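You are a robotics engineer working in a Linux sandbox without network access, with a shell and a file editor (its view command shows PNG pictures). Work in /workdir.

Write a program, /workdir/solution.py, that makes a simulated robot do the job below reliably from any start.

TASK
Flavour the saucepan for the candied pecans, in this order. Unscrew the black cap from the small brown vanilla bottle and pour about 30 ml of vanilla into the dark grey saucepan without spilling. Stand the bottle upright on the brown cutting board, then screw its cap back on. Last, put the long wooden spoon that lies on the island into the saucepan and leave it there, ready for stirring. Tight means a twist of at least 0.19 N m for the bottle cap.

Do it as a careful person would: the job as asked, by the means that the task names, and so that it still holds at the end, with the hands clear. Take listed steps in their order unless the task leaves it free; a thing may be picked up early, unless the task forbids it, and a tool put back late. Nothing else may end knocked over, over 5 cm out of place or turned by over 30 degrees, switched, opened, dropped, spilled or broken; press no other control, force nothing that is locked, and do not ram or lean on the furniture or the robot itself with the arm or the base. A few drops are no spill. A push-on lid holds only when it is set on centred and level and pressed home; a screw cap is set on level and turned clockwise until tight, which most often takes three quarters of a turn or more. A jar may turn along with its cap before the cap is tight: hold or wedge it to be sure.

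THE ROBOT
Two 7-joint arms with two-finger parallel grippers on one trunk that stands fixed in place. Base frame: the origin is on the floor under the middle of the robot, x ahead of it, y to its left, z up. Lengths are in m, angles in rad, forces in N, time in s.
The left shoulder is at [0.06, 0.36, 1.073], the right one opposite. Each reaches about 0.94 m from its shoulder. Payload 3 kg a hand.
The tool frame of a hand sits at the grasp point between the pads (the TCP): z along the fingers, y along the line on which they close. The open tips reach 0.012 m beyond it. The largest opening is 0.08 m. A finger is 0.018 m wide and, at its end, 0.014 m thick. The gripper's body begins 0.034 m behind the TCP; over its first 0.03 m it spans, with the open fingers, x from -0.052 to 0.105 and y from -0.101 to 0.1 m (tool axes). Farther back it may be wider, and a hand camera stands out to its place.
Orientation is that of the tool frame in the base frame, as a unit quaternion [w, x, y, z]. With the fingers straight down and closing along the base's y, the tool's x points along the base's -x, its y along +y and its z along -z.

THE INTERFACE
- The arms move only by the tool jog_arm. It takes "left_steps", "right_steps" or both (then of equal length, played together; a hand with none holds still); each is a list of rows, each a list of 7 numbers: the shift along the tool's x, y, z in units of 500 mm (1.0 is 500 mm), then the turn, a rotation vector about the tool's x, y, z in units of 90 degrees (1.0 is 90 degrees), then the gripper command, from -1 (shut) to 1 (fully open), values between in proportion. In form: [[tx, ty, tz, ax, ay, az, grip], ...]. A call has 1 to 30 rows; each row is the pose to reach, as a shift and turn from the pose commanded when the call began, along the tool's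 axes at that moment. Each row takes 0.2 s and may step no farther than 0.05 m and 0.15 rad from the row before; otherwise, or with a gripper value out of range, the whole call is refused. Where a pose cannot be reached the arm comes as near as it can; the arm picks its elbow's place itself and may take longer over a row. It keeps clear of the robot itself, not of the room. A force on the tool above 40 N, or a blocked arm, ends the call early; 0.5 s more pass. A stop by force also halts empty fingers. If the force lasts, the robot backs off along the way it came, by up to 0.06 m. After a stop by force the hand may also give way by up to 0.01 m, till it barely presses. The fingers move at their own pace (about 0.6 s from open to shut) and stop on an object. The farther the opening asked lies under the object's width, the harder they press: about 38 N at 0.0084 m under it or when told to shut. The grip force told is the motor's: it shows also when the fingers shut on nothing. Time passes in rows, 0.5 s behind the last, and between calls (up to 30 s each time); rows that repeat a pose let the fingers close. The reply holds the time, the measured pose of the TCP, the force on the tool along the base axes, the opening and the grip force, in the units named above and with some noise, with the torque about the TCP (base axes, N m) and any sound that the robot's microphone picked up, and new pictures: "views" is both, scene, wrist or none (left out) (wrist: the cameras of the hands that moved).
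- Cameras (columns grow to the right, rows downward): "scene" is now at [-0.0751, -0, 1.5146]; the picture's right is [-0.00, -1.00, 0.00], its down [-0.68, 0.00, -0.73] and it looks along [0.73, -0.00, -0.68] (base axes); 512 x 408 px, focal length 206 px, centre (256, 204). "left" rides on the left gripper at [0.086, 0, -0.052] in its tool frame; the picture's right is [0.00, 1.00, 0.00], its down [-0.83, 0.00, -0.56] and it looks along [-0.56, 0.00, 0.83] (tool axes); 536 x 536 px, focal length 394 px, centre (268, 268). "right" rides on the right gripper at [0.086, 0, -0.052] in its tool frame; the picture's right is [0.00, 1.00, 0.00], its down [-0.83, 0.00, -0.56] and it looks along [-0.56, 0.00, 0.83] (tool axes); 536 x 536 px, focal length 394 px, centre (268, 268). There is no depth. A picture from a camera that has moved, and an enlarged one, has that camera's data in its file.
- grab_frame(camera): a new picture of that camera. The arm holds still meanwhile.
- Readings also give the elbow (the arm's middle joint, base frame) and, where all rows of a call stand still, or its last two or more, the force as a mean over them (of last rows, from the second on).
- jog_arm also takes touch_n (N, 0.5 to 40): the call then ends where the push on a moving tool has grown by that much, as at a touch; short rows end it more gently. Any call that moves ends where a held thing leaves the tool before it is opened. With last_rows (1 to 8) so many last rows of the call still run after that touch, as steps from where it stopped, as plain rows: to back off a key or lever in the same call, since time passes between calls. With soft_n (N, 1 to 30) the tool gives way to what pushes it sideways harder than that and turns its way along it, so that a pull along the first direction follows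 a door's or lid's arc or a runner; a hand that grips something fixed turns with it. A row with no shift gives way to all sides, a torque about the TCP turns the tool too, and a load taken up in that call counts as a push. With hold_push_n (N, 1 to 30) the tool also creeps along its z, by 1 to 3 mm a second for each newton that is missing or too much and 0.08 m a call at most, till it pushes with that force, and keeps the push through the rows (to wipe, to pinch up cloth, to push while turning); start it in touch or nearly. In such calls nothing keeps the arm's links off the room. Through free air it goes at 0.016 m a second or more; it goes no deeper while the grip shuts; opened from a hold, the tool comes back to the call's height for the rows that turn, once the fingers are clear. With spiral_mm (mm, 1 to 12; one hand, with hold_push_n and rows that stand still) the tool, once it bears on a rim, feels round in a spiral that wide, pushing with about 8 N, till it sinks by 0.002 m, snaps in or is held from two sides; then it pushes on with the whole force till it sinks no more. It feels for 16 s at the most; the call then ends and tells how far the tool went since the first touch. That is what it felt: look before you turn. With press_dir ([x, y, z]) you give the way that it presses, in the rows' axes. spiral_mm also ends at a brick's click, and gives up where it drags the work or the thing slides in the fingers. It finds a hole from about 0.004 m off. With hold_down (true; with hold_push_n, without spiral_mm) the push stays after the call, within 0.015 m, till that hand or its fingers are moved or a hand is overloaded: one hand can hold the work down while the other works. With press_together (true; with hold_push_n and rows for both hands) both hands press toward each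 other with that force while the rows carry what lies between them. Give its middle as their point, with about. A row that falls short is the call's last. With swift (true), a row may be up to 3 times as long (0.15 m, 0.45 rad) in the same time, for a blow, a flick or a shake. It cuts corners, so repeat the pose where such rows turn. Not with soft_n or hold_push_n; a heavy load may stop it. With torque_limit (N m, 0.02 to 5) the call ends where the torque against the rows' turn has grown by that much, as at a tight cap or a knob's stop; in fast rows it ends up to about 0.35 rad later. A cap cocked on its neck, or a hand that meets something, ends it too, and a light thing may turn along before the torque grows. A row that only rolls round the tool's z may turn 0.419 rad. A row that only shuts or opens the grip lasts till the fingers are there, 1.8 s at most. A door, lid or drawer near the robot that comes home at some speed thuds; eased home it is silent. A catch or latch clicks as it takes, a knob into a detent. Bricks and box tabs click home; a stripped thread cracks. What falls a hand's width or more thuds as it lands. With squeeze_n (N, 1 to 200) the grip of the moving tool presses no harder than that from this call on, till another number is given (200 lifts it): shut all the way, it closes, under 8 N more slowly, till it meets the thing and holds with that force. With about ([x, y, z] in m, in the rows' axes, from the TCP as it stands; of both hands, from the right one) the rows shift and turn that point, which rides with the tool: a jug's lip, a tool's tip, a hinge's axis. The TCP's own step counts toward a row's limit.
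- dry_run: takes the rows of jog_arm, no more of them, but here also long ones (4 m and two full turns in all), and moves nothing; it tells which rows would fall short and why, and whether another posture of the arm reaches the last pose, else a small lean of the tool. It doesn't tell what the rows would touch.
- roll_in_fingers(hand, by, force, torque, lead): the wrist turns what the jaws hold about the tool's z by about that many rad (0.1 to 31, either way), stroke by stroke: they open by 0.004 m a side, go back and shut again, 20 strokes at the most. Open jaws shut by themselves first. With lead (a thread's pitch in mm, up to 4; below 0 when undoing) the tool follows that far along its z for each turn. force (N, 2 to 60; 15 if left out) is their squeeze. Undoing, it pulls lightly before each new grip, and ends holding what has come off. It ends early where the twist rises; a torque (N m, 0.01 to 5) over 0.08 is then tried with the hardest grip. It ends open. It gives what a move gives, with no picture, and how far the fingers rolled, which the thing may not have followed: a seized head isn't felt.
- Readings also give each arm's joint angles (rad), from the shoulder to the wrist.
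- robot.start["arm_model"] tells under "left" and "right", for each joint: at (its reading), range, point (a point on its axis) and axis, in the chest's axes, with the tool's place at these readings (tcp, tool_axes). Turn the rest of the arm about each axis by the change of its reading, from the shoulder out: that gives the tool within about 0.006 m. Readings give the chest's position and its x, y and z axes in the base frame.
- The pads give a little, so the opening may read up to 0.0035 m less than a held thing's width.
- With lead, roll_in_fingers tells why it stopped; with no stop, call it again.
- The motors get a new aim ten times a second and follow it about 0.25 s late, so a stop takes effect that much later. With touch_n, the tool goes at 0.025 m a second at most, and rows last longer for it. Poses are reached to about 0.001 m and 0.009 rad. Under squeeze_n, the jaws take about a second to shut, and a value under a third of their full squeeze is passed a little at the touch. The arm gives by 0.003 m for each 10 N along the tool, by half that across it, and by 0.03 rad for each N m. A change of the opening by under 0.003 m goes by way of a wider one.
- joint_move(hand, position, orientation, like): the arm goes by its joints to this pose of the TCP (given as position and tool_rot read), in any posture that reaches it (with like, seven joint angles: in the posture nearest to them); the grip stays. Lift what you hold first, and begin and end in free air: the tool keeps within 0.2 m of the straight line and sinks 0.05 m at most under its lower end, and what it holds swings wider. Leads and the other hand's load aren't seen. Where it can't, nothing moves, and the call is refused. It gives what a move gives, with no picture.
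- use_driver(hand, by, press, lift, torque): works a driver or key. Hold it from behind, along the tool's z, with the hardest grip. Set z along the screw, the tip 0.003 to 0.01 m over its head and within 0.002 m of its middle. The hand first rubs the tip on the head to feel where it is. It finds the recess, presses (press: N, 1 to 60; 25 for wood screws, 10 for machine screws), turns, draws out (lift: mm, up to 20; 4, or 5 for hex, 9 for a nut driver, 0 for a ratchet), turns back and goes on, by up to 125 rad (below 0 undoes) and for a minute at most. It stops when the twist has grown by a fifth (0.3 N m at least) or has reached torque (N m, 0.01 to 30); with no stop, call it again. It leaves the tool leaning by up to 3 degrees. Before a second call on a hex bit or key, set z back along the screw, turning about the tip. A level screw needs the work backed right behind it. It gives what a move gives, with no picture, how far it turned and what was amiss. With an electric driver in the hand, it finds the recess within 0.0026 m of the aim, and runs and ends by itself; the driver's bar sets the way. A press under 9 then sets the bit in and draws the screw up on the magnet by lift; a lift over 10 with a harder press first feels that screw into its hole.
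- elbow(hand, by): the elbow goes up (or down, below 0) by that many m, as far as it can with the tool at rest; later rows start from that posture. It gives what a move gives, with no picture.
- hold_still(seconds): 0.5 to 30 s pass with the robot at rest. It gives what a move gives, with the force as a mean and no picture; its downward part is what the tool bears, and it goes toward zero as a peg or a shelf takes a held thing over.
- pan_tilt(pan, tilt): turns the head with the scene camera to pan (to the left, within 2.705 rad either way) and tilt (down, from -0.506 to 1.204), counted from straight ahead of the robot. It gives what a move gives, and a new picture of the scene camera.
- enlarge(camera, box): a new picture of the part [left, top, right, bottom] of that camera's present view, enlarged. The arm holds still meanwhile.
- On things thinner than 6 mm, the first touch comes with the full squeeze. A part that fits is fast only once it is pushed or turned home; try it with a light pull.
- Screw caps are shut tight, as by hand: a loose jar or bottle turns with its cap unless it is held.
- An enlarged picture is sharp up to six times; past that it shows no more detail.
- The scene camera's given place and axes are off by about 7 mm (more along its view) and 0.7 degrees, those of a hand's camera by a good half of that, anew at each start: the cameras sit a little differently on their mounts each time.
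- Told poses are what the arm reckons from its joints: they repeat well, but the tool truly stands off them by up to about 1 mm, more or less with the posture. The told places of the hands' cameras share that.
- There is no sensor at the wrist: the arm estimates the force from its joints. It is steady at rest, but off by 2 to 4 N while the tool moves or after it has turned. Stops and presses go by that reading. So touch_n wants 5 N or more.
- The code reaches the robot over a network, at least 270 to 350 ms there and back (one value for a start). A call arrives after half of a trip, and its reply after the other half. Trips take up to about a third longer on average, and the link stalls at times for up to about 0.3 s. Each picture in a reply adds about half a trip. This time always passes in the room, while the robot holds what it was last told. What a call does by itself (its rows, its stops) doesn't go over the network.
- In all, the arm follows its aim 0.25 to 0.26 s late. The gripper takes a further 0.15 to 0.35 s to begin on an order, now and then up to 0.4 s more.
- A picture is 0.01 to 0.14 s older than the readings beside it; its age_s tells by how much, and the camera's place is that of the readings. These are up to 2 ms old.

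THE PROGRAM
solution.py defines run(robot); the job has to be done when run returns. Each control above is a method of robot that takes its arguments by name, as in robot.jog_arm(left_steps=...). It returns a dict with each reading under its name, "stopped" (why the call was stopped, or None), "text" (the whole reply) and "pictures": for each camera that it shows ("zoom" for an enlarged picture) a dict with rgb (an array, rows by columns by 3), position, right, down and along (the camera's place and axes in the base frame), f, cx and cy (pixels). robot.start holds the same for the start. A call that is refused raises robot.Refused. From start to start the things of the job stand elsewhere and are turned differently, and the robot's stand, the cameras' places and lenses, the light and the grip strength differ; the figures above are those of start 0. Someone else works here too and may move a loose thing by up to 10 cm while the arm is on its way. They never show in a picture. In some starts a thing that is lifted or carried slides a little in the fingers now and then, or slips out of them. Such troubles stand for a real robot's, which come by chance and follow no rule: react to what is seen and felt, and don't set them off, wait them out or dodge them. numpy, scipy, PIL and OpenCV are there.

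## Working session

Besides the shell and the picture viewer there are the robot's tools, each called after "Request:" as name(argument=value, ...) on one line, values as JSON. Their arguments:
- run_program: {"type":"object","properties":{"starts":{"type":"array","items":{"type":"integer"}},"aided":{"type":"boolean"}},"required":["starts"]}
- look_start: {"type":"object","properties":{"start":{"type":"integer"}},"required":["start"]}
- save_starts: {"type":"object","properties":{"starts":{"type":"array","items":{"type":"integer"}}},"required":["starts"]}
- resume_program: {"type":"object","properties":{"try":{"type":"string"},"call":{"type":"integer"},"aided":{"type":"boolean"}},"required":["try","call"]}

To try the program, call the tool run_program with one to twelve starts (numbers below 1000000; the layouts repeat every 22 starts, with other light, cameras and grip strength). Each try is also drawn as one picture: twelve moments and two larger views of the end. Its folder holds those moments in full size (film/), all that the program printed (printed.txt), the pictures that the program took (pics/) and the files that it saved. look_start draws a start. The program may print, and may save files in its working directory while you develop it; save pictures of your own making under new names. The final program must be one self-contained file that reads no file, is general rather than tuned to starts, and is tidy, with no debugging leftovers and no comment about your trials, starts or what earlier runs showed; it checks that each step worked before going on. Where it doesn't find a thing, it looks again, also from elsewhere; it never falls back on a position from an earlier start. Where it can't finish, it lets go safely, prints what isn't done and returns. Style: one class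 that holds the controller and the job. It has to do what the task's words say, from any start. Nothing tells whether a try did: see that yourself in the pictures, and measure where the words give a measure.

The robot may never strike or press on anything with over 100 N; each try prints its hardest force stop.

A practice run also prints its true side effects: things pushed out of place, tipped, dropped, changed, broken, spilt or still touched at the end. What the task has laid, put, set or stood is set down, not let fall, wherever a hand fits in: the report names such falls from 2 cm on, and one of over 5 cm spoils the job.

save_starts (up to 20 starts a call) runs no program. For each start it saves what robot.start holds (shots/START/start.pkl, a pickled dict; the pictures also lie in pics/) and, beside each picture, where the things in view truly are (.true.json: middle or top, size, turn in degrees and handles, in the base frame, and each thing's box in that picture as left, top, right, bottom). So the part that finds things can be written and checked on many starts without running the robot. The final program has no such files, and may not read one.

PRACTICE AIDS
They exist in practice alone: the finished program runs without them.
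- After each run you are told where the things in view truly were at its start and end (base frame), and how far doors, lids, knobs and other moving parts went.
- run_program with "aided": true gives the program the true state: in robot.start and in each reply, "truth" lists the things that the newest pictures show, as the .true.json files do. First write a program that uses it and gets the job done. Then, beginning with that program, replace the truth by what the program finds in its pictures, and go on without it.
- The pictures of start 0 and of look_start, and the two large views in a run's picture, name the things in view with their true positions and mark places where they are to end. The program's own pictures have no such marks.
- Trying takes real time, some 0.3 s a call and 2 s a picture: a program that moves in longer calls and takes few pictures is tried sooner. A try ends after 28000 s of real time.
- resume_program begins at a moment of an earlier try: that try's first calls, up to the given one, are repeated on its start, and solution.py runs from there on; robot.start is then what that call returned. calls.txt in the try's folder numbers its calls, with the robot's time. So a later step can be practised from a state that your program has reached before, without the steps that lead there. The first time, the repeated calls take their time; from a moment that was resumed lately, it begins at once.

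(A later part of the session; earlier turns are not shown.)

```bash
cd /workdir/dev && ./build final && wc -l /workdir/solution.py && sed -n 1,420p /workdir/solution.py
```

```text
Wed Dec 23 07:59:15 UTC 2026
1116 /workdir/solution.py
"""Flavour the saucepan: open the vanilla, pour 30 ml, stand and shut the bottle, add the spoon.

The right hand fetches the bottle by its cap and works the cap from above.  The left hand holds
the bottle from the side, pours while its camera watches the mouth, and at last lays the spoon in.
Lengths are in m and angles in rad; places are in the base frame unless a name says otherwise.
"""
import cv2
import numpy as np
from scipy.ndimage import maximum_filter
from scipy.optimize import minimize
from scipy.spatial.transform import Rotation

X, Y, Z = np.eye(3)
HANDS = ("left", "right")

# The robot: the hand camera's place and its right, down and along axes in the tool frame.
CAMERA_PLACE = np.array([0.086, 0.0, -0.052])
CAMERA_AXES = np.array([[0.0, 1.0, 0.0], [-0.8274, 0.0, -0.5616], [-0.5616, 0.0, 0.8274]])
FULL_GAP = 0.08
PALM_HALF = np.array([0.025, 0.103])
SHOULDERS = {"left": np.array([0.06, 0.36, 1.073]), "right": np.array([0.06, -0.36, 1.073])}
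WRIST = 0.28  # from the TCP back to the wrist
STRETCH = 0.815  # from the shoulder to the wrist, with the elbow still bent

# The things.  A profile lists (radius, height) of a round thing.
COUNTER = 0.915
BOARD_TOP = COUNTER + 0.006
BOARD_HALF = np.array([0.1675, 0.2235])
WITHIN_REACH = np.array([0.65, 0.0, BOARD_TOP])  # the middle of the part of the counter that the arms reach
PAN_RADIUS, PAN_HEIGHT, PAN_FLOOR, PAN_HANDLE = 0.091, 0.085, 0.007, 0.27
PAN_PROFILE = [(0.084, 0.0), (0.088, 0.008), (PAN_RADIUS, PAN_HEIGHT)]
BOTTLE_RADIUS, NECK_TOP, CAP_TOP = 0.030, 0.134, 0.137
BODY_PROFILE = [(0.028, 0.0), (0.030, 0.003), (0.030, 0.089), (0.0285, 0.0965), (0.0255, 0.102), (0.019, 0.110)]
NECK_PROFILE = [(0.0118, -0.013), (0.0118, -0.0015), (0.0103, 0.0)]
CAP_RADIUS, CAP_HEIGHT, THREAD_PITCH = 0.015, 0.017, 0.003
CAP_PROFILE = [(CAP_RADIUS, -CAP_HEIGHT), (CAP_RADIUS, -0.001), (CAP_RADIUS - 0.001, 0.0)]
SPOON_HALF, SPOON_RADIUS = 0.145, 0.006
SPOON_BOWL = (0.104, 0.041, 0.0245)  # its middle along the spoon, half length, half width

# The way of working.
TRIES = 8
CLEAR_HEIGHT = COUNTER + 0.25  # a hand passes over everything here
RIGHT_REST = SHOULDERS["right"] + [0.4, 0.0, 0.25]  # out of the left arm's way
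HOLD_HEIGHT = 0.058  # of the left hand's grip above the bottle's foot
MOST_SLIDE = 0.055  # the bottle cannot slide farther down and still be held
CAP_GRIP = CAP_TOP - 0.006  # of the right hand's grip above the bottle's foot
SIDE_POSTURE = [0.6, 0.3, 0.1, 2.2, -2.2, 1.1, -0.6]  # of the left arm with its fingers level
STROKE = 0.95  # the cap hand turns this far to either side and still clears the other hand's camera
CAP_TWIST = 0.38  # N m, twice what counts as tight
POUR_HEADING = 0.5
POUR_OFFSET = 0.052  # of the hand from the pan's middle: both the stream and drips off the finger fall inside
POUR_HEIGHT = BOARD_TOP + PAN_HEIGHT + PALM_HALF[1] + 0.018  # the tipped hand clears the rim
POUR_FROM, POUR_STEP, POUR_LIMIT = np.radians([68.0, 0.5, 100.0])
POUR_TILT = np.radians(4.1)  # beyond the first drops, this much lets 30 ml out of the bottle
POUR_DRAIN = 12.0  # s for the stream to die away
SPOON_DEPTH = 0.007  # the held spoon's axis lies this far beyond the TCP
SPOON_HOVER = 0.12  # it arrives this far above its place in the saucepan


class VanillaJob:
    """The controller and the job.  A step that cannot be done raises RuntimeError."""

    def __init__(self, robot):
        self.robot = robot
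        self.state = robot.start
        self.aim = {hand: self.pose(hand) for hand in HANDS}  # the commanded poses
        self.opening = {hand: FULL_GAP for hand in HANDS}  # the commanded gaps
        self.mount = {}  # how each hand's camera sits off its told place
        self.havens = {}  # the pose in which each hand can safely set its load down
        self.board = self.pan = self.handle = self.bottle = None
        self.spot = None  # where the bottle is worked on and left
        self.cap_seat = (CAP_GRIP + THREAD_PITCH - NECK_TOP) * Z  # from the seen neck to the grip on its loose cap

    # ------------------------------------------------------------------ geometry

    @staticmethod
    def unit(vectors):
        return vectors / np.maximum(np.linalg.norm(vectors, axis=-1, keepdims=True), 1e-12)

    @staticmethod
    def turn(vector):
        return Rotation.from_rotvec(vector).as_matrix()

    @staticmethod
    def at_height(place, height):
        return np.array([place[0], place[1], height])

    def downward(self, heading=0.0):
        """Tool axes with the fingers down and the camera looking along the heading."""
        return self.turn(Z * heading) @ np.column_stack([-X, Y, -Z])

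    def level(self, heading=0.0):
        """Tool axes with the fingers level along the heading and the camera on top."""
        return self.turn(Z * heading) @ np.column_stack([Z, -Y, X])

    def drawn_in(self, hand, places, tool):
        """The places, drawn level toward the shoulder as far as the arm would be overstretched there."""
        arm = places - WRIST * tool[:, 2] - SHOULDERS[hand]
        level = arm * (X + Y)
        most = np.sqrt(np.maximum(STRETCH ** 2 - arm[..., 2:] ** 2, 0.04))
        return places - np.maximum(np.linalg.norm(level, axis=-1, keepdims=True) - most, 0) * self.unit(level)

    # ------------------------------------------------------------------ moving

    def act(self, control, **arguments):
        reply = getattr(self.robot, control)(**arguments)
        if "left_position" in reply:
            self.state = reply
        return reply

    def pose(self, hand):
        quaternion = np.roll(self.state[hand + "_tool_rot"], -1)
        return np.array(self.state[hand + "_position"]), Rotation.from_quat(quaternion).as_matrix()

    def gap(self, hand):
        return self.state[hand + "_finger_gap"]

    def rows(self, hand, poses):
        place, tool = self.aim[hand]
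        grip = 2 * self.opening[hand] / FULL_GAP - 1
        return [np.concatenate([tool.T @ (p - place) / 0.5,
                                Rotation.from_matrix(tool.T @ t).as_rotvec() / (np.pi / 2), [grip]]).tolist()
                for p, t in poses]

    def line(self, start, end, speed=0.2, spin=0.6):
        """One pose per row from start to end, easing in and out."""
        shift, twist = end[0] - start[0], Rotation.from_matrix(end[1] @ start[1].T).as_rotvec()
        full_rows = max(np.linalg.norm(shift) / speed, np.linalg.norm(twist) / spin) / 0.2
        paces = [1.0] if full_rows < 0.3 else [0.35, 0.65] + [1.0] * int(np.ceil(full_rows - 2)) + [0.65, 0.35]
        return [(start[0] + share * shift, self.turn(share * twist) @ start[1])
                for share in np.cumsum(paces) / sum(paces)]

    def follow(self, hand, poses, **options):
        """Play the poses as rows; tells whether the hand got to the last."""
        for first in range(0, len(poses), 30):
            part = poses[first:first + 30]
            reply = self.act("jog_arm", **{hand + "_steps": self.rows(hand, part)}, **options)
            place, tool = self.pose(hand)
            if (reply["stopped"] or np.linalg.norm(place - part[-1][0]) > 0.006
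                    or Rotation.from_matrix(tool.T @ part[-1][1]).magnitude() > 0.05):
                self.aim[hand] = (place, tool)
                return False
            self.aim[hand] = part[-1]
        return True

    def move(self, hand, place=None, tool=None, speed=0.2, spin=0.6, **options):
        start = self.aim[hand]
        end = (start[0] if place is None else place, start[1] if tool is None else tool)
        return self.follow(hand, self.line(start, end, speed, spin), **options)

    def reach(self, hand, place=None, tool=None, **options):
        """A move through free air that has to arrive."""
        if not (self.move(hand, place, tool, **options) or self.move(hand, place, tool, **options)):
            raise RuntimeError(f"the {hand} hand cannot get where it is needed")

    def carry(self, hand, place, tool=None, **options):
        """A move with a load; tells whether the hand arrived and still has it."""
        gap = self.gap(hand)
        return self.move(hand, place, tool, **options) and self.gap(hand) > gap - 0.004

    def rise(self, hand, height, **options):
        place, tool = self.aim[hand]
        if place[2] < height - 0.001:
            self.move(hand, self.drawn_in(hand, self.at_height(place, height), tool), **options)

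    def lower(self, hand, height):
        """Sink slowly to that height or until a touch.  An early touch counts only if it comes twice."""
        goal, tool, gap = self.at_height(self.aim[hand][0], height), self.aim[hand][1], self.gap(hand)
        for attempt in range(3):
            before = self.aim[hand][0][2]
            self.move(hand, goal, tool, speed=0.012, touch_n=7)
            now = self.aim[hand][0][2]
            self.aim[hand] = (self.at_height(goal, now), tool)
            if now < height + 0.005 or (attempt and before - now < 0.003) or self.gap(hand) < gap - 0.004:
                break

    def grip(self, hand, opening, **options):
        self.opening[hand] = opening
        self.follow(hand, [self.aim[hand]], **options)

    def holds(self, hand, width):
        return self.opening[hand] == 0 and width - 0.005 < self.gap(hand) < width + 0.005

    def check_hold(self, hand, name, width):
        if not self.holds(hand, width):
            raise RuntimeError(f"the {name} is not in the {hand} hand")

    def in_reach(self, hand, poses):
        return "every row is in reach" in self.act("dry_run", **{hand + "_steps": self.rows(hand, poses)})["text"]

    def repose(self, hand, place, tool, posture):
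        """Change the arm's posture by its joints."""
        reply = self.act("joint_move", hand=hand, position=place.tolist(), like=list(posture),
                         orientation=np.roll(Rotation.from_matrix(tool).as_quat(), 1).tolist())
        self.aim[hand] = self.pose(hand) if reply["stopped"] else (place, tool)

    def look(self, camera):
        picture = self.act("grab_frame", camera=camera)["pictures"][camera]
        return self.view(picture, camera, FULL_GAP if camera == "scene" else self.gap(camera))

    def look_at(self, hand, target, above, heading=0.0, lean=0.0):
        """A picture of the target from that far above it; lean tips the fingers forward from straight down."""
        tool = self.downward(heading) @ self.turn(-lean * Y)
        place = target - tool @ (CAMERA_PLACE + (above - CAMERA_PLACE[2]) * (Z - 0.45 * X))
        self.rise(hand, min(place[2], CLEAR_HEIGHT))
        self.move(hand, self.drawn_in(hand, place, tool), tool)
        return self.look(hand)

    # ------------------------------------------------------------------ pictures

    def view(self, picture, camera, gap=FULL_GAP):
        """A picture with its corrected camera and the colour fields that the finders use."""
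        axes = np.array([picture["right"], picture["down"], picture["along"]])
        view = {"origin": np.array(picture["position"]), "axes": axes, "f": picture["f"],
                "centre": np.array([picture["cx"], picture["cy"]]) - 0.5, "rgb": picture["rgb"]}
        smooth = cv2.GaussianBlur(picture["rgb"].astype(np.float32), (0, 0), 0.8)
        log = np.log(smooth + 12.0)
        if camera != "scene":
            tool = Rotation.from_matrix(axes.T @ CAMERA_AXES).as_matrix()
            view["tool"] = (view["origin"] - tool @ CAMERA_PLACE, tool)
        if camera in self.mount:
            view = self.remounted(view, self.mount[camera])
            log[self.finger_mask(view, gap)] = np.nan
        red, green, blue = log.transpose(2, 0, 1)
        view.update(colour=log / 0.6, dark=-(red + green) / 0.7, red=(red - green) / 0.12,
                    yellow=(green - blue) / 0.12)
        return view

    @staticmethod
    def remounted(view, error):
        """The view after a shift of its camera along its own axes and a small roll."""
        right, down, along = view["axes"]
        return dict(view, origin=view["origin"] + error[:3] @ view["axes"],
                    axes=np.array([right + error[3] * down, down - error[3] * right, along]))

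    def finger_mask(self, view, gap):
        place, tool = view["tool"]
        mask = np.zeros(view["rgb"].shape[:2], np.uint8)
        for sign in (-1, 1):
            corners = [(x, sign * (gap / 2 + y), z) for x in (-0.009, 0.009)
                       for y, z in ((0, 0.011), (0.015, 0.011), (0, -0.006), (0.012, -0.03), (0.03, -0.03))]
            pixels = self.project(view, place + np.array(corners) @ tool.T)
            cv2.fillConvexPoly(mask, cv2.convexHull(pixels.round().astype(np.int32)), 1)
        return mask > 0

    @staticmethod
    def project(view, points):
        local = (points - view["origin"]) @ view["axes"].T
        return view["centre"] + view["f"] * local[..., :2] / np.maximum(local[..., 2:], 1e-3)

    def sample(self, view, field, points):
        """The field where the points appear; NaN out of sight."""
        pixels = np.clip(self.project(view, points), -9, 9999).astype(np.float32)
        count, channels = pixels.size // 2, view[field].shape[2:]
        side = int(np.sqrt(count)) + 1
        values = cv2.remap(view[field], np.resize(pixels, (side, side, 2)), None, cv2.INTER_LINEAR,
                           borderValue=(np.nan,) * 3)
        return values.reshape((-1,) + channels)[:count].reshape(pixels.shape[:-1] + channels)

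    def contrast(self, view, field, edges):
        """How clearly the field drops from the inner to the outer edge points: -1 to 1, NaN if unseen.

        For the field "colour" any change counts.
        """
        drop = self.sample(view, field, edges[0]) - self.sample(view, field, edges[1])
        return np.tanh(np.linalg.norm(drop, axis=-1) if field == "colour" else drop)

    @staticmethod
    def rating(contrasts, seen=0.6):
        """Mean contrast along the last axis, lowered where less than the given share is in sight."""
        count = np.maximum(np.isfinite(contrasts).sum(-1), seen * contrasts.shape[-1])
        return np.nansum(contrasts, -1) / count

    @staticmethod
    def climb(score, start, steps):
        """The local maximum of score near start, and its value."""
        start, steps = np.array(start, float), np.array(steps, float)
        simplex = np.vstack([np.zeros(len(start)), np.eye(len(start))])
        best = minimize(lambda x: -score(start + x * steps), simplex[0], method="Nelder-Mead",
                        options={"initial_simplex": simplex, "xatol": 0.02, "fatol": 1e-4})
        return start + best.x * steps, -best.fun

    @staticmethod
    def lattice(middle, reach, step):
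        """Points of a level square about middle, indexed by x and then y."""
        ticks = np.arange(-round(reach / step), round(reach / step) + 1) * step
        return middle + ticks[:, None, None] * X + ticks[None, :, None] * Y

    @staticmethod
    def peaks(scores, count, apart):
        top = np.argwhere(scores == maximum_filter(scores, size=2 * apart + 1))
        return [tuple(index) for index in top[np.argsort(-scores[tuple(top.T)])[:count]]]

    def calibrate(self, hand, picture):
        """Find how the hand's camera sits on its mount from the edges of the open finger pads."""
        view = self.view(picture, hand)
        place, tool = view["tool"]
        points, normals = [], []
        for sign in (-1, 1):
            face, back, tip, root = sign * 0.04, sign * 0.049, 0.0102, -0.0048
            for start, end, normal in (((0.008, back, root), (0.008, back, tip), sign * Y),
                                       ((0.008, face, tip), (0.008, back, tip), Z),
                                       ((0.008, face, root), (0.008, back, root), -Z),
                                       ((0.008, sign * 0.048, root), (-0.008, sign * 0.048, root), sign * Y)):
                points += list(np.linspace(start, end, 12)[1:-1])
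                normals += [normal] * 10
        points, normals = place + np.array(points) @ tool.T, np.array(normals) @ tool.T

        def score(error, width):
            edges = (points - width * normals, points + width * normals)
            return self.rating(self.contrast(self.remounted(view, error), "dark", edges), 1.0)

        ticks = np.arange(-0.010, 0.0101, 0.001)
        errors = np.stack(np.meshgrid(ticks, ticks, 1.6 * ticks), -1).reshape(-1, 3)
        moved = points - (errors @ view["axes"])[:, None]
        coarse = self.rating(self.contrast(view, "dark", (moved - 0.001 * normals, moved + 0.001 * normals)), 1.0)
        error = np.append(errors[coarse.argmax()], 0.0)
        for width in (0.0006, 0.0002):
            error, _ = self.climb(lambda e: score(e, width), error, [0.0005] * 3 + [0.005])
        if score(error, 0.0006) > 0.7:
            self.mount[hand] = error

    # ------------------------------------------------------------------ outlines

    def silhouette(self, view, profile, foot, width, axis=Z, count=64):
        """Points just inside and just outside the outline of a round, convex thing."""
        first = self.unit(np.cross(axis, X if abs(axis[0]) < 0.9 else Y))
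        angles = np.linspace(0, 2 * np.pi, 48, endpoint=False)[:, None]
        ring = np.cos(angles) * first + np.sin(angles) * np.cross(axis, first)
        points = np.concatenate([foot + radius * ring + height * axis for radius, height in profile])
        hull = cv2.convexHull(self.project(view, points).astype(np.float32), returnPoints=False)[:, 0]
        loop = points[np.append(hull, hull[0])]
        sides = np.diff(loop, axis=0)
        run = np.append(0, np.cumsum(np.linalg.norm(np.diff(self.project(view, loop), axis=0), axis=1)))
        at = np.interp((np.arange(count) + 0.5) / count * run[-1], run, np.arange(len(run)))
        side = np.minimum(at.astype(int), len(sides) - 1)
        outline = loop[side] + (at - side)[:, None] * sides[side]
        normals = self.unit(np.cross(sides[side], outline - view["origin"]))
        normals *= np.sign(((outline - points.mean(0)) * normals).sum(1))[:, None]
        return np.array([outline - width * normals, outline + width * normals])

    def bottle_edges(self, view, foot, width, axis=Z):
        """The outline of the capped bottle: its body where the cap doesn't hide it, and the cap."""
        top = foot + CAP_TOP * axis
        body = self.silhouette(view, BODY_PROFILE, foot, width, axis)
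        sight = self.unit(body[1] - view["origin"])
        clear = np.linalg.norm(np.cross(top - 0.016 * axis - view["origin"], sight), axis=1) > 0.023
        return np.concatenate([body[:, clear], self.silhouette(view, CAP_PROFILE, top, width, axis, 36)], 1)

    def cap_edges(self, view, top, width):
        """The outline of the level cap and the edge of its top."""
        return np.concatenate([self.silhouette(view, CAP_PROFILE, top, width),
                               top + self.disc_edges(CAP_RADIUS - 0.0005, width, 32)], 1)

    def rim_edges(self, view, foot, width):
        """The saucepan's rim, which is lighter than the wall below it."""
        rim = foot + PAN_HEIGHT * Z + self.disc_edges(PAN_RADIUS - 0.001, 0.0, 64)[0]
        return np.array([rim - (0.006 + width) * Z, rim])

    def fit_round(self, views, edges, guess, reach, widths, field="dark"):
        """Slide a round thing over a level plane until its outline fits; place and rating."""
        place = np.array(guess, float)
        for width in widths:
            shifts = self.lattice(np.zeros(3), reach, width / 2).reshape(-1, 1, 3)
            outlines = [edges(view, place, width) for view in views]
            scores = self.rating(np.concatenate(
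                [self.contrast(view, field, outline[:, None] + shifts) for view, outline in zip(views, outlines)],
                -1), 0.8 / len(views))
            place, reach = place + shifts[scores.argmax(), 0], 1.5 * width
        return place, scores.max()

    def search_flat(self, views, field, edges, middle, reach, step, angles):
        """Rate a flat outline at every place of a lattice and every angle."""
        margin = int(np.ceil(np.linalg.norm(edges, axis=-1).max() / step)) + 1
        places = self.lattice(middle, reach, step)
        size = len(places)
        wide = self.lattice(middle, (size // 2 + margin) * step, step)
        maps = np.array([self.sample(view, field, wide) for view in views])
        scores = np.zeros((len(angles), size, size), np.float32)
        for total, angle in zip(scores, angles):
            cells = np.round(edges @ self.turn(Z * angle).T / step).astype(int) + margin
            for (i, j, _), (k, m, _) in zip(*cells):
                drop = np.clip(maps[:, i:i + size, j:j + size] - maps[:, k:k + size, m:m + size], -1, 1)
                seen = np.isfinite(drop)
                total += np.where(seen, drop, 0).sum(0) / np.maximum(seen.sum(0, dtype=np.float32), 1)
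        return places, scores / edges.shape[1]

    def fit_flat(self, views, field, edges, middle, reach, step, angles):
        """Best place, angle and rating of a flat outline; edges(width) gives its point pairs."""
        places, scores = self.search_flat(views, field, edges(1.2 * step), middle, reach, step, angles)
        best = np.unravel_index(scores.argmax(), scores.shape)
        pose = [*places[best[1:]][:2], angles[best[0]]]

        def score(pose, outline):
            placed = outline @ self.turn(Z * pose[2]).T + [pose[0], pose[1], middle[2]]
            contrasts = np.array([self.contrast(view, field, placed) for view in views])
            seen = np.isfinite(contrasts).sum(0)
            return self.rating(np.where(seen > 0, np.nansum(contrasts, 0) / np.maximum(seen, 1), np.nan), 0.8)

        for width in (step, step / 2, step / 4):
            outline = edges(width)
            pose, _ = self.climb(lambda p: score(p, outline), pose, [width, width, 6 * width])
        return np.array([pose[0], pose[1], middle[2]]), pose[2], score(pose, edges(0.8 * step))

    @staticmethod
    def board_edges(width):
        along = np.linspace(-0.88, 0.88, 10)[:, None]
        half = np.append(BOARD_HALF, 0)
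        sides = [(sign * out, side) for out, side in ((X, Y), (Y, X)) for sign in (-1, 1)]
        points = np.concatenate([(out + along * side) * half for out, side in sides])
        normals = np.repeat([out for out, _ in sides], len(along), 0)
        return np.array([points - width * normals, points + width * normals])

    def spoon_edges(self, width):
        middle, length, breadth = SPOON_BOWL
        angles = np.linspace(-2.4, 2.4, 13)[:, None]
        along = np.linspace(-SPOON_HALF + 0.008, middle - length - 0.01, 9)[:, None]
        points = [middle * X + length * np.cos(angles) * X + breadth * np.sin(angles) * Y,
                  along * X + SPOON_RADIUS * Y, along * X - SPOON_RADIUS * Y, [-SPOON_HALF * X]]
        normals = [self.unit(breadth * np.cos(angles) * X + length * np.sin(angles) * Y),
```

```bash
sed -n 420,760p /workdir/solution.py
```

```text
        normals = [self.unit(breadth * np.cos(angles) * X + length * np.sin(angles) * Y),
                   [Y] * len(along), [-Y] * len(along), [-X]]
        points, normals = np.concatenate(points), np.concatenate(normals)
        return np.array([points - min(width, SPOON_RADIUS) * normals, points + width * normals])

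    @staticmethod
    def disc_edges(radius, width, count=24):
        angles = np.linspace(0, 2 * np.pi, count, endpoint=False)[:, None]
        ring = np.cos(angles) * X + np.sin(angles) * Y
        return np.array([(radius - width) * ring, (radius + width) * ring])

    # ------------------------------------------------------------------ finders

    def find_board(self, views):
        """Middle of the board's top and the board's axes, or None."""
        angles = np.radians(np.arange(-90, 90, 5))
        place, angle, score = self.fit_flat(views, "red", self.board_edges, WITHIN_REACH, 0.4, 0.0125, angles)
        return (place, self.turn(Z * angle)) if score > 0.5 else None

    def find_pan(self, views, near):
        """Middle of the saucepan's foot, or None."""
        rim = np.array([near[0], near[1], BOARD_TOP + PAN_HEIGHT])
        places, scores = self.search_flat(views, "dark", self.disc_edges(PAN_RADIUS, 0.012), rim, 0.32, 0.008, [0])
        fits = []
        for peak in self.peaks(scores[0], 4, 4):
            foot, score = self.fit_round(views, lambda v, p, w: self.silhouette(v, PAN_PROFILE, p, w),
                                         places[peak] - PAN_HEIGHT * Z, 0.03, (0.01, 0.005))
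            fits.append((score, foot))
        score, foot = max(fits, key=lambda fit: fit[0])
        foot, _ = self.fit_round(views, self.rim_edges, foot, 0.016, (0.002, 0.001))
        return foot if score > 0.45 else None

    def find_handle(self, view, pan):
        """The level direction in which the saucepan's steel handle points."""
        ways = self.disc_edges(1.0, 0.0, 90)[0][:, None]
        spans = np.linspace(0.14, 0.25, 12)[:, None]
        spine = pan + spans * ways + np.interp(spans, (0.14, 0.19, 0.25), (0.105, 0.124, 0.13)) * Z
        left, right = (self.contrast(view, "colour", (spine, spine + sign * 0.025 * np.cross(ways, Z)))
                       for sign in (-1, 1))
        scores = self.rating(np.minimum(left, right))
        return ways[scores.argmax(), 0]

    def find_workplace(self, view):
        """The board, the saucepan on it and the direction of its handle; or None."""
        board = self.find_board([view])
        pan = None if board is None else self.find_pan([view], board[0])
        return None if pan is None else (board, pan, self.find_handle(view, pan))

    def find_bottle(self, views, near, reach):
        """Middle of the foot of the bottle that stands upright at the height of near, or None."""
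        places = self.lattice(near, reach, 0.005)
        drops = []
        for view in views:
            aside = self.unit(np.cross(places - view["origin"], Z))
            for height, radius in ((0.015, 0.03), (0.05, 0.03), (0.08, 0.03), (0.095, 0.03), (0.128, 0.015)):
                for out in (aside, -aside):
                    edges = [places + height * Z + (radius + margin) * out for margin in (-0.008, 0.008)]
                    drops.append(self.contrast(view, "dark", edges))
        scores = self.rating(np.stack(drops, -1), 0.8 / len(views))
        fits = []
        for peak in self.peaks(scores, 6, 4):
            foot, score = self.fit_round(views, self.bottle_edges, places[peak], 0.02, (0.006, 0.004))
            fits.append((score, foot))
        score, foot = max(fits, key=lambda fit: fit[0])
        return foot if score > 0.45 else None

    def find_loose(self, view, near, reach):
        """Middle and axis of the capped bottle, standing or lying, or None."""
        def fit(middle, axis, span, widths):
            def edges(view, place, width):
                return self.bottle_edges(view, place - CAP_TOP / 2 * axis, width, axis)

            middle = self.ground(middle) + max(BOTTLE_RADIUS, CAP_TOP / 2 * axis[2]) * Z
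            middle, score = self.fit_round([view], edges, middle, span, widths, "colour")
            return score + self.rating(self.contrast(view, "dark", edges(view, middle, 0.003))) / 3, middle, axis

        places = self.lattice(self.at_height(near, COUNTER + 0.04), reach, 0.005)
        brown = self.sample(view, "red", places) + self.sample(view, "dark", places)
        guesses = [places[peak] for peak in self.peaks(cv2.blur(np.nan_to_num(brown, nan=-99), (5, 5)), 6, 10)]
        guesses.append(self.find_bottle([view], self.at_height(near, COUNTER), reach))
        fits = [fit(guess, axis, 0.06, [0.005, 0.003]) for guess in guesses if guess is not None
                for axis in (Z, *self.disc_edges(1.0, 0.0, 24)[0])]
        fits = [fit(middle, self.turn(angle * Z) @ axis, 0.006, [0.0025])
                for _, middle, axis in sorted(fits, key=lambda found: -found[0])[:8]
                for angle in np.radians(np.arange(-9, 10, 3))]
        score, middle, axis = max(fits, key=lambda found: found[0])
        return (middle, axis) if score > 0.85 else None

    def find_spoon(self, views, near, reach):
        """Middle of the lying spoon and the direction of its bowl, or None."""
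        middle = self.at_height(near, COUNTER + SPOON_RADIUS)
        place, heading, score = self.fit_flat(views, "yellow", self.spoon_edges, middle, reach, 0.005,
                                              np.radians(np.arange(-180, 180, 3)))
        return (place, self.turn(Z * heading) @ X) if score > 0.55 else None

    def find_cap(self, view, near, reach):
        """Middle of the cap's top, a plain disc, exactly, from a hand close above it; or None."""
        places = self.lattice(near, reach, 0.002)[:, :, None]
        inner, outer = self.disc_edges(CAP_RADIUS - 0.0005, 0.0025, 16)
        scores = self.rating(self.contrast(view, "colour", (places + inner, places + outer))
                             - self.contrast(view, "colour", (places + inner, places - 0.3 * inner)), 0.9)
        fits = []
        for peak in self.peaks(scores, 6, 5):
            top, edge = self.fit_round([view], self.cap_edges, places[peak][0], 0.004, (0.0015, 0.0007), "colour")
            rings = top + self.disc_edges(CAP_RADIUS - 0.006, 0.0035)
            mottle = self.rating(self.contrast(view, "colour", (rings[1], np.roll(rings[0], 6, 0))))
            body = self.silhouette(view, BODY_PROFILE, top - CAP_TOP * Z, 0.004)
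            fits.append((edge - mottle + self.rating(self.contrast(view, "dark", body)) / 2, top))
        score, top = max(fits, key=lambda fit: fit[0])
        return top if score > 0.42 else None

    def fit_upright(self, view, edges, guess, reach):
        """Place and rating of a dark upright thing seen from the side, free in all three directions."""
        place = np.array(guess, float)
        for width in (reach / 4, reach / 8, reach / 16):
            ticks = np.arange(-reach, reach + 1e-9, width / 2)
            shifts = np.stack(np.meshgrid(ticks, ticks, ticks), -1).reshape(-1, 1, 3)
            scores = self.rating(self.contrast(view, "dark", edges(view, place, width)[:, None] + shifts), 0.8)
            place, reach = place + shifts[scores.argmax(), 0], 2 * width
        return place, scores.max()

    def neck_edges(self, view, top, width):
        edges = self.silhouette(view, NECK_PROFILE, top, width, count=96)
        return edges[:, edges.mean(0)[:, 2] > top[2] + NECK_PROFILE[0][1] + 0.001]

    def find_neck(self, view):
        """Top of the open neck of the bottle that is upright between the level fingers, or None."""
        guess = view["tool"][0] + (NECK_TOP - HOLD_HEIGHT) * Z
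        top, score = self.fit_upright(view, self.neck_edges, guess, 0.008)
        return top if score > 0.7 else None

    def rate_spoons(self, view, middles, ways, width, seen=0.8):
        """How well the spoon, at any slope, fits the picture for each of the middles and directions."""
        middle, length, breadth = SPOON_BOWL
        along = np.linspace(-0.96, 0.94, 28)[:, None] * SPOON_HALF
        half = np.maximum(SPOON_RADIUS, breadth * np.sqrt(np.maximum(1 - ((along - middle) / length) ** 2, 0)))
        middles, ways = (vectors.reshape(-1, 1, 3) for vectors in np.broadcast_arrays(middles, ways))
        spine = middles + along * ways
        aside = self.unit(np.cross(ways, spine - view["origin"]))
        flat = (aside * self.unit(np.cross(ways, Z))).sum(-1, keepdims=True)
        radius = np.sqrt((half * flat) ** 2 + SPOON_RADIUS ** 2 * (1 - flat ** 2))
        ends = np.repeat([-1.0, 1.0], 4)[:, None] * ways
        edges = [np.concatenate([spine + (radius + margin) * aside, spine - (radius + margin) * aside,
                                 middles + (SPOON_HALF + 1.5 * margin) * ends], 1) for margin in (-width, width)]
        return self.rating(self.contrast(view, "yellow", edges), seen)

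    def spoon_lies(self, view, middle, way):
        """Whether a close picture, which shows only a part of the spoon, has it where it lay."""
        shifts = (np.arange(-0.1, 0.101, 0.003)[:, None, None] * way
                  + np.arange(-0.003, 0.0031, 0.001)[:, None] * np.cross(Z, way)).reshape(-1, 3)
        scores = self.rate_spoons(view, middle + shifts, way, 0.003, 0.4)
        there = scores[np.abs(shifts @ way) < 0.012].max()
        return there > max(0.6, scores.max() - 0.04)

    def held_spoon(self, view):
        """How far from its middle toward the bowl the left hand holds the spoon, and how far it dips."""
        place, tool = self.pose("left")
        offsets, dips = (grid.reshape(-1, 1) for grid in np.meshgrid(np.arange(-0.14, 0.1, 0.003),
                                                                     np.arange(-0.4, 0.41, 0.02)))
        ways = np.sin(dips) * tool[:, 2] - np.cos(dips) * tool[:, 0]
        middles = place + SPOON_DEPTH * tool[:, 2] - offsets * ways
        aside = self.unit(np.cross(tool[:, 0], place - view["origin"]))
        scores = np.max([self.rate_spoons(view, middles + error * aside, ways, 0.004)
                         for error in np.linspace(-0.006, 0.006, 7)], 0)
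        best = scores.argmax()
        return (offsets[best, 0], dips[best, 0]) if scores[best] > 0.3 else None

    def spoon_in_pan(self, view):
        """Whether the spoon's bowl is on the saucepan's floor and its handle on the rim."""
        angles, depths, sides = (grid.reshape(-1, 1) for grid in np.meshgrid(
            np.radians(np.arange(0, 360, 3)), np.arange(0.03, 0.09, 0.01), np.arange(-0.04, 0.041, 0.004)))
        level = np.cos(angles) * X + np.sin(angles) * Y
        tips = self.pan + depths * level + sides * np.cross(Z, level) + (PAN_FLOOR + 0.003) * Z
        ways = self.unit((depths + np.sqrt(PAN_RADIUS ** 2 - sides ** 2)) * level - PAN_HEIGHT * Z)
        scores = self.rate_spoons(view, tips - SPOON_HALF * ways, ways, 0.004)
        return scores.max() > 0.6

    def drips(self, before, after):
        """Whether drops show below the mouth of the tipped bottle that weren't in the picture before."""
        old, new = (view["colour"][:330, 385:, 2] for view in (before, after))
        darkening = cv2.erode(old, np.ones((13, 13), np.uint8)) - new - np.median(old - new)
        return np.count_nonzero(darkening > 0.4) > 25

    # ------------------------------------------------------------------ looking round

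    def seek(self, name, hand, near, finder):
        """What the finder sees about the place; the hand looks from other sides until it sees it."""
        for above, heading in ((0.40, 0.0), (0.45, 0.6), (0.45, -0.6), (0.55, 0.0)):
            found = finder(self.look_at(hand, self.at_height(near, COUNTER), above, heading, 0.15))
            if found is not None:
                return found
        raise RuntimeError(f"the {name} is nowhere to be seen")

    def rest_right(self):
        self.rise("right", CLEAR_HEIGHT)
        self.reach("right", RIGHT_REST, self.downward())

    def survey(self):
        pictures = self.robot.start["pictures"]
        self.rest_right()
        for hand in HANDS:
            self.calibrate(hand, pictures[hand])
            for heading in (0.4, -0.4, 0.0):
                if hand not in self.mount:
                    self.move(hand, self.aim[hand][0] - 0.03 * Z, self.downward(heading))
                    self.calibrate(hand, self.act("grab_frame", camera=hand)["pictures"][hand])
            self.mount.setdefault(hand, np.zeros(4))
        views = [self.view(picture, camera) for camera, picture in pictures.items()]
        board = self.find_board(views)
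        near = WITHIN_REACH if board is None else board[0]
        self.board, self.pan, self.handle = self.seek("saucepan on its board", "left", near, self.find_workplace)
        self.bottle = self.find_bottle(views, self.at_height(WITHIN_REACH - 0.15 * Y, COUNTER), 0.4)
        self.spot = self.choose_spot()

    def watch_pan(self, heading=1.0):
        """A picture of the saucepan from the right hand, which stays clear of the left one."""
        return self.look_at("right", self.pan + 0.06 * Z, 0.42, heading, 0.45)

    def pan_moved(self):
        """Find the saucepan again; tells whether it stands elsewhere now."""
        for heading in (1.0, 1.4, 0.8):
            seen = self.find_pan([self.watch_pan(heading)], self.pan)
            if seen is not None:
                break
        else:
            raise RuntimeError("the saucepan is nowhere to be seen")
        moved = np.linalg.norm(seen - self.pan) > 0.01
        if moved:
            self.pan = seen
        return moved

    def ground(self, place):
        """The point under the place on the board or on the counter."""
        middle, axes = self.board
        return self.at_height(place, BOARD_TOP if (np.abs((place - middle) @ axes)[:2] < BOARD_HALF).all() else COUNTER)

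    def room(self, places):
        """Level distance of the places from the saucepan and its handle."""
        spine = self.pan + np.linspace(0, PAN_HANDLE, 16)[:, None] * self.handle
        radii = np.append(PAN_RADIUS, np.full(15, 0.012))
        return (np.linalg.norm((places[..., None, :] - spine)[..., :2], axis=-1) - radii).min(-1)

    def choose_spot(self):
        """A place near the board's front right corner with room for the bottle and the hand that holds it."""
        middle, axes = self.board
        wish = middle - 0.10 * X - 0.13 * Y
        places = self.lattice(wish, 0.35, 0.01).reshape(-1, 3)
        places = places[(np.abs((places - middle) @ axes)[:, :2] < BOARD_HALF - 0.055).all(1)]
        outline = np.array([0.04 * X, 0.055 * Y, -0.055 * Y, -0.034 * X + 0.1 * Y, -0.034 * X - 0.1 * Y])
        room = np.minimum(self.room(places[:, None] + outline).min(1), 0.03)
        above = places + (CAP_TOP + 0.045) * Z
        too_far = np.linalg.norm(above - self.drawn_in("right", above, self.downward()), axis=1)
        return places[np.argmax(room - too_far - 0.1 * np.linalg.norm(places - wish, axis=1))]

    def way_round(self, start, goal):
        """A place between start and goal by which the bottle passes the saucepan's handle."""
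        middle = (start + goal) / 2
        places = self.lattice(middle, 0.12, 0.01).reshape(-1, 3)
        ways = np.concatenate([np.linspace(start, places, 10)[2:], np.linspace(places, goal, 10)])
        room = np.minimum(self.room(ways).min(0), BOTTLE_RADIUS + 0.02)
        return places[np.argmax(room - 0.05 * np.linalg.norm(places - middle, axis=1))]

    # ------------------------------------------------------------------ opening the bottle

    def pick_cap(self, top):
        """Grip the cap from above, following it if it is moved; tells whether the hand has it."""
        self.opening["right"] = 0.06
        view = self.look_at("right", top, 0.10)
        for attempt in range(TRIES):
            top = self.find_cap(view, top, 0.15)
            if top is None:
                return False
            if attempt and np.linalg.norm((top - self.aim["right"][0])[:2]) < 0.004:
                grasp = self.at_height(top, max(top[2] + CAP_GRIP - CAP_TOP, self.ground(top)[2] + 0.014))
                self.havens["right"] = (grasp, self.downward())
                if self.move("right", grasp, self.downward(), speed=0.05):
                    self.grip("right", 0)
                return self.holds("right", 2 * CAP_RADIUS)
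            self.reach("right", top + 0.035 * Z, self.downward(), speed=0.1)
            view = self.look("right")
        return False

    def carry_bottle(self):
        """Take the bottle to its spot, low and slowly so that a fall leaves it upright; tells whether it came."""
        goal = self.spot + (CAP_GRIP + 0.02) * Z
        start = self.at_height(self.aim["right"][0], goal[2])
        for place in (start, self.way_round(start, goal), goal):
            if not self.carry("right", place, self.downward(), speed=0.035):
                return False
        self.havens["right"] = (self.spot + CAP_GRIP * Z, self.downward())
        self.lower("right", BOARD_TOP + CAP_GRIP - 0.001)
        return self.holds("right", 2 * CAP_RADIUS)

    def right_bottle(self, middle, way):
        """Stand the fallen bottle up about the edge of its foot: held lightly, its cap pivots between the pads."""
        heading = (np.arctan2(way[1], way[0]) + np.pi / 2) % np.pi - np.pi / 2
        self.opening["right"] = 0.06
        middle, way = self.find_loose(self.look_at("right", middle, 0.24, heading, -0.2), middle, 0.08) or (middle, way)
        if way[2] > 0.5:
            return
        edge = self.ground(middle) - CAP_TOP / 2 * way
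        lever = (CAP_TOP - CAP_HEIGHT / 2) * way + BOTTLE_RADIUS * Z
        arc = [(edge + self.turn(angle * np.cross(way, Z)) @ lever + 0.002 * Z, self.downward(heading))
               for angle in np.linspace(0, np.pi / 2, 28)]
        self.reach("right", arc[0][0] + 0.12 * Z, arc[0][1])
        self.lower("right", arc[0][0][2])
        self.grip("right", 0, squeeze_n=7)
        if self.holds("right", 2 * CAP_RADIUS):
            self.follow("right", arc)
        self.grip("right", 0.06, squeeze_n=200)

    def seek_bottle(self, near):
        """The foot of the capped bottle, which is stood up first if it has fallen over."""
        for _ in range(4):
            middle, axis = self.seek("bottle", "right", near, lambda view: self.find_loose(view, near, 0.25))
            if axis[2] > 0.5:
                return self.ground(middle)
            self.right_bottle(middle, axis)
            near = (middle + self.aim["right"][0]) / 2
        raise RuntimeError("the bottle does not stay upright")

    def approach_bottle(self, foot):
        """Bring the open left hand round the body of the standing bottle, from the front."""
        grasp = foot + HOLD_HEIGHT * Z
        self.reach("left", grasp - 0.07 * X + 0.02 * Z, self.level())
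        self.reach("left", grasp, self.level(), speed=0.06)

    def hold_bottle(self):
        self.havens["left"] = self.aim["left"]
        self.grip("left", 0)
        self.check_hold("left", "bottle", 2 * BOTTLE_RADIUS)

    def fetch_bottle(self):
        """Bring the bottle onto the board, where the left hand takes hold of its body."""
        waiting = self.spot + [-0.12, 0.15, HOLD_HEIGHT + 0.03]
        self.repose("left", self.at_height(waiting, CLEAR_HEIGHT), self.level(), SIDE_POSTURE)
        self.reach("left", waiting, self.level())
        if self.bottle is None:
            self.bottle = self.seek_bottle(self.spot - 0.2 * Y)
        for _ in range(TRIES):
            if self.pick_cap(self.bottle + CAP_TOP * Z) and self.carry_bottle():
```

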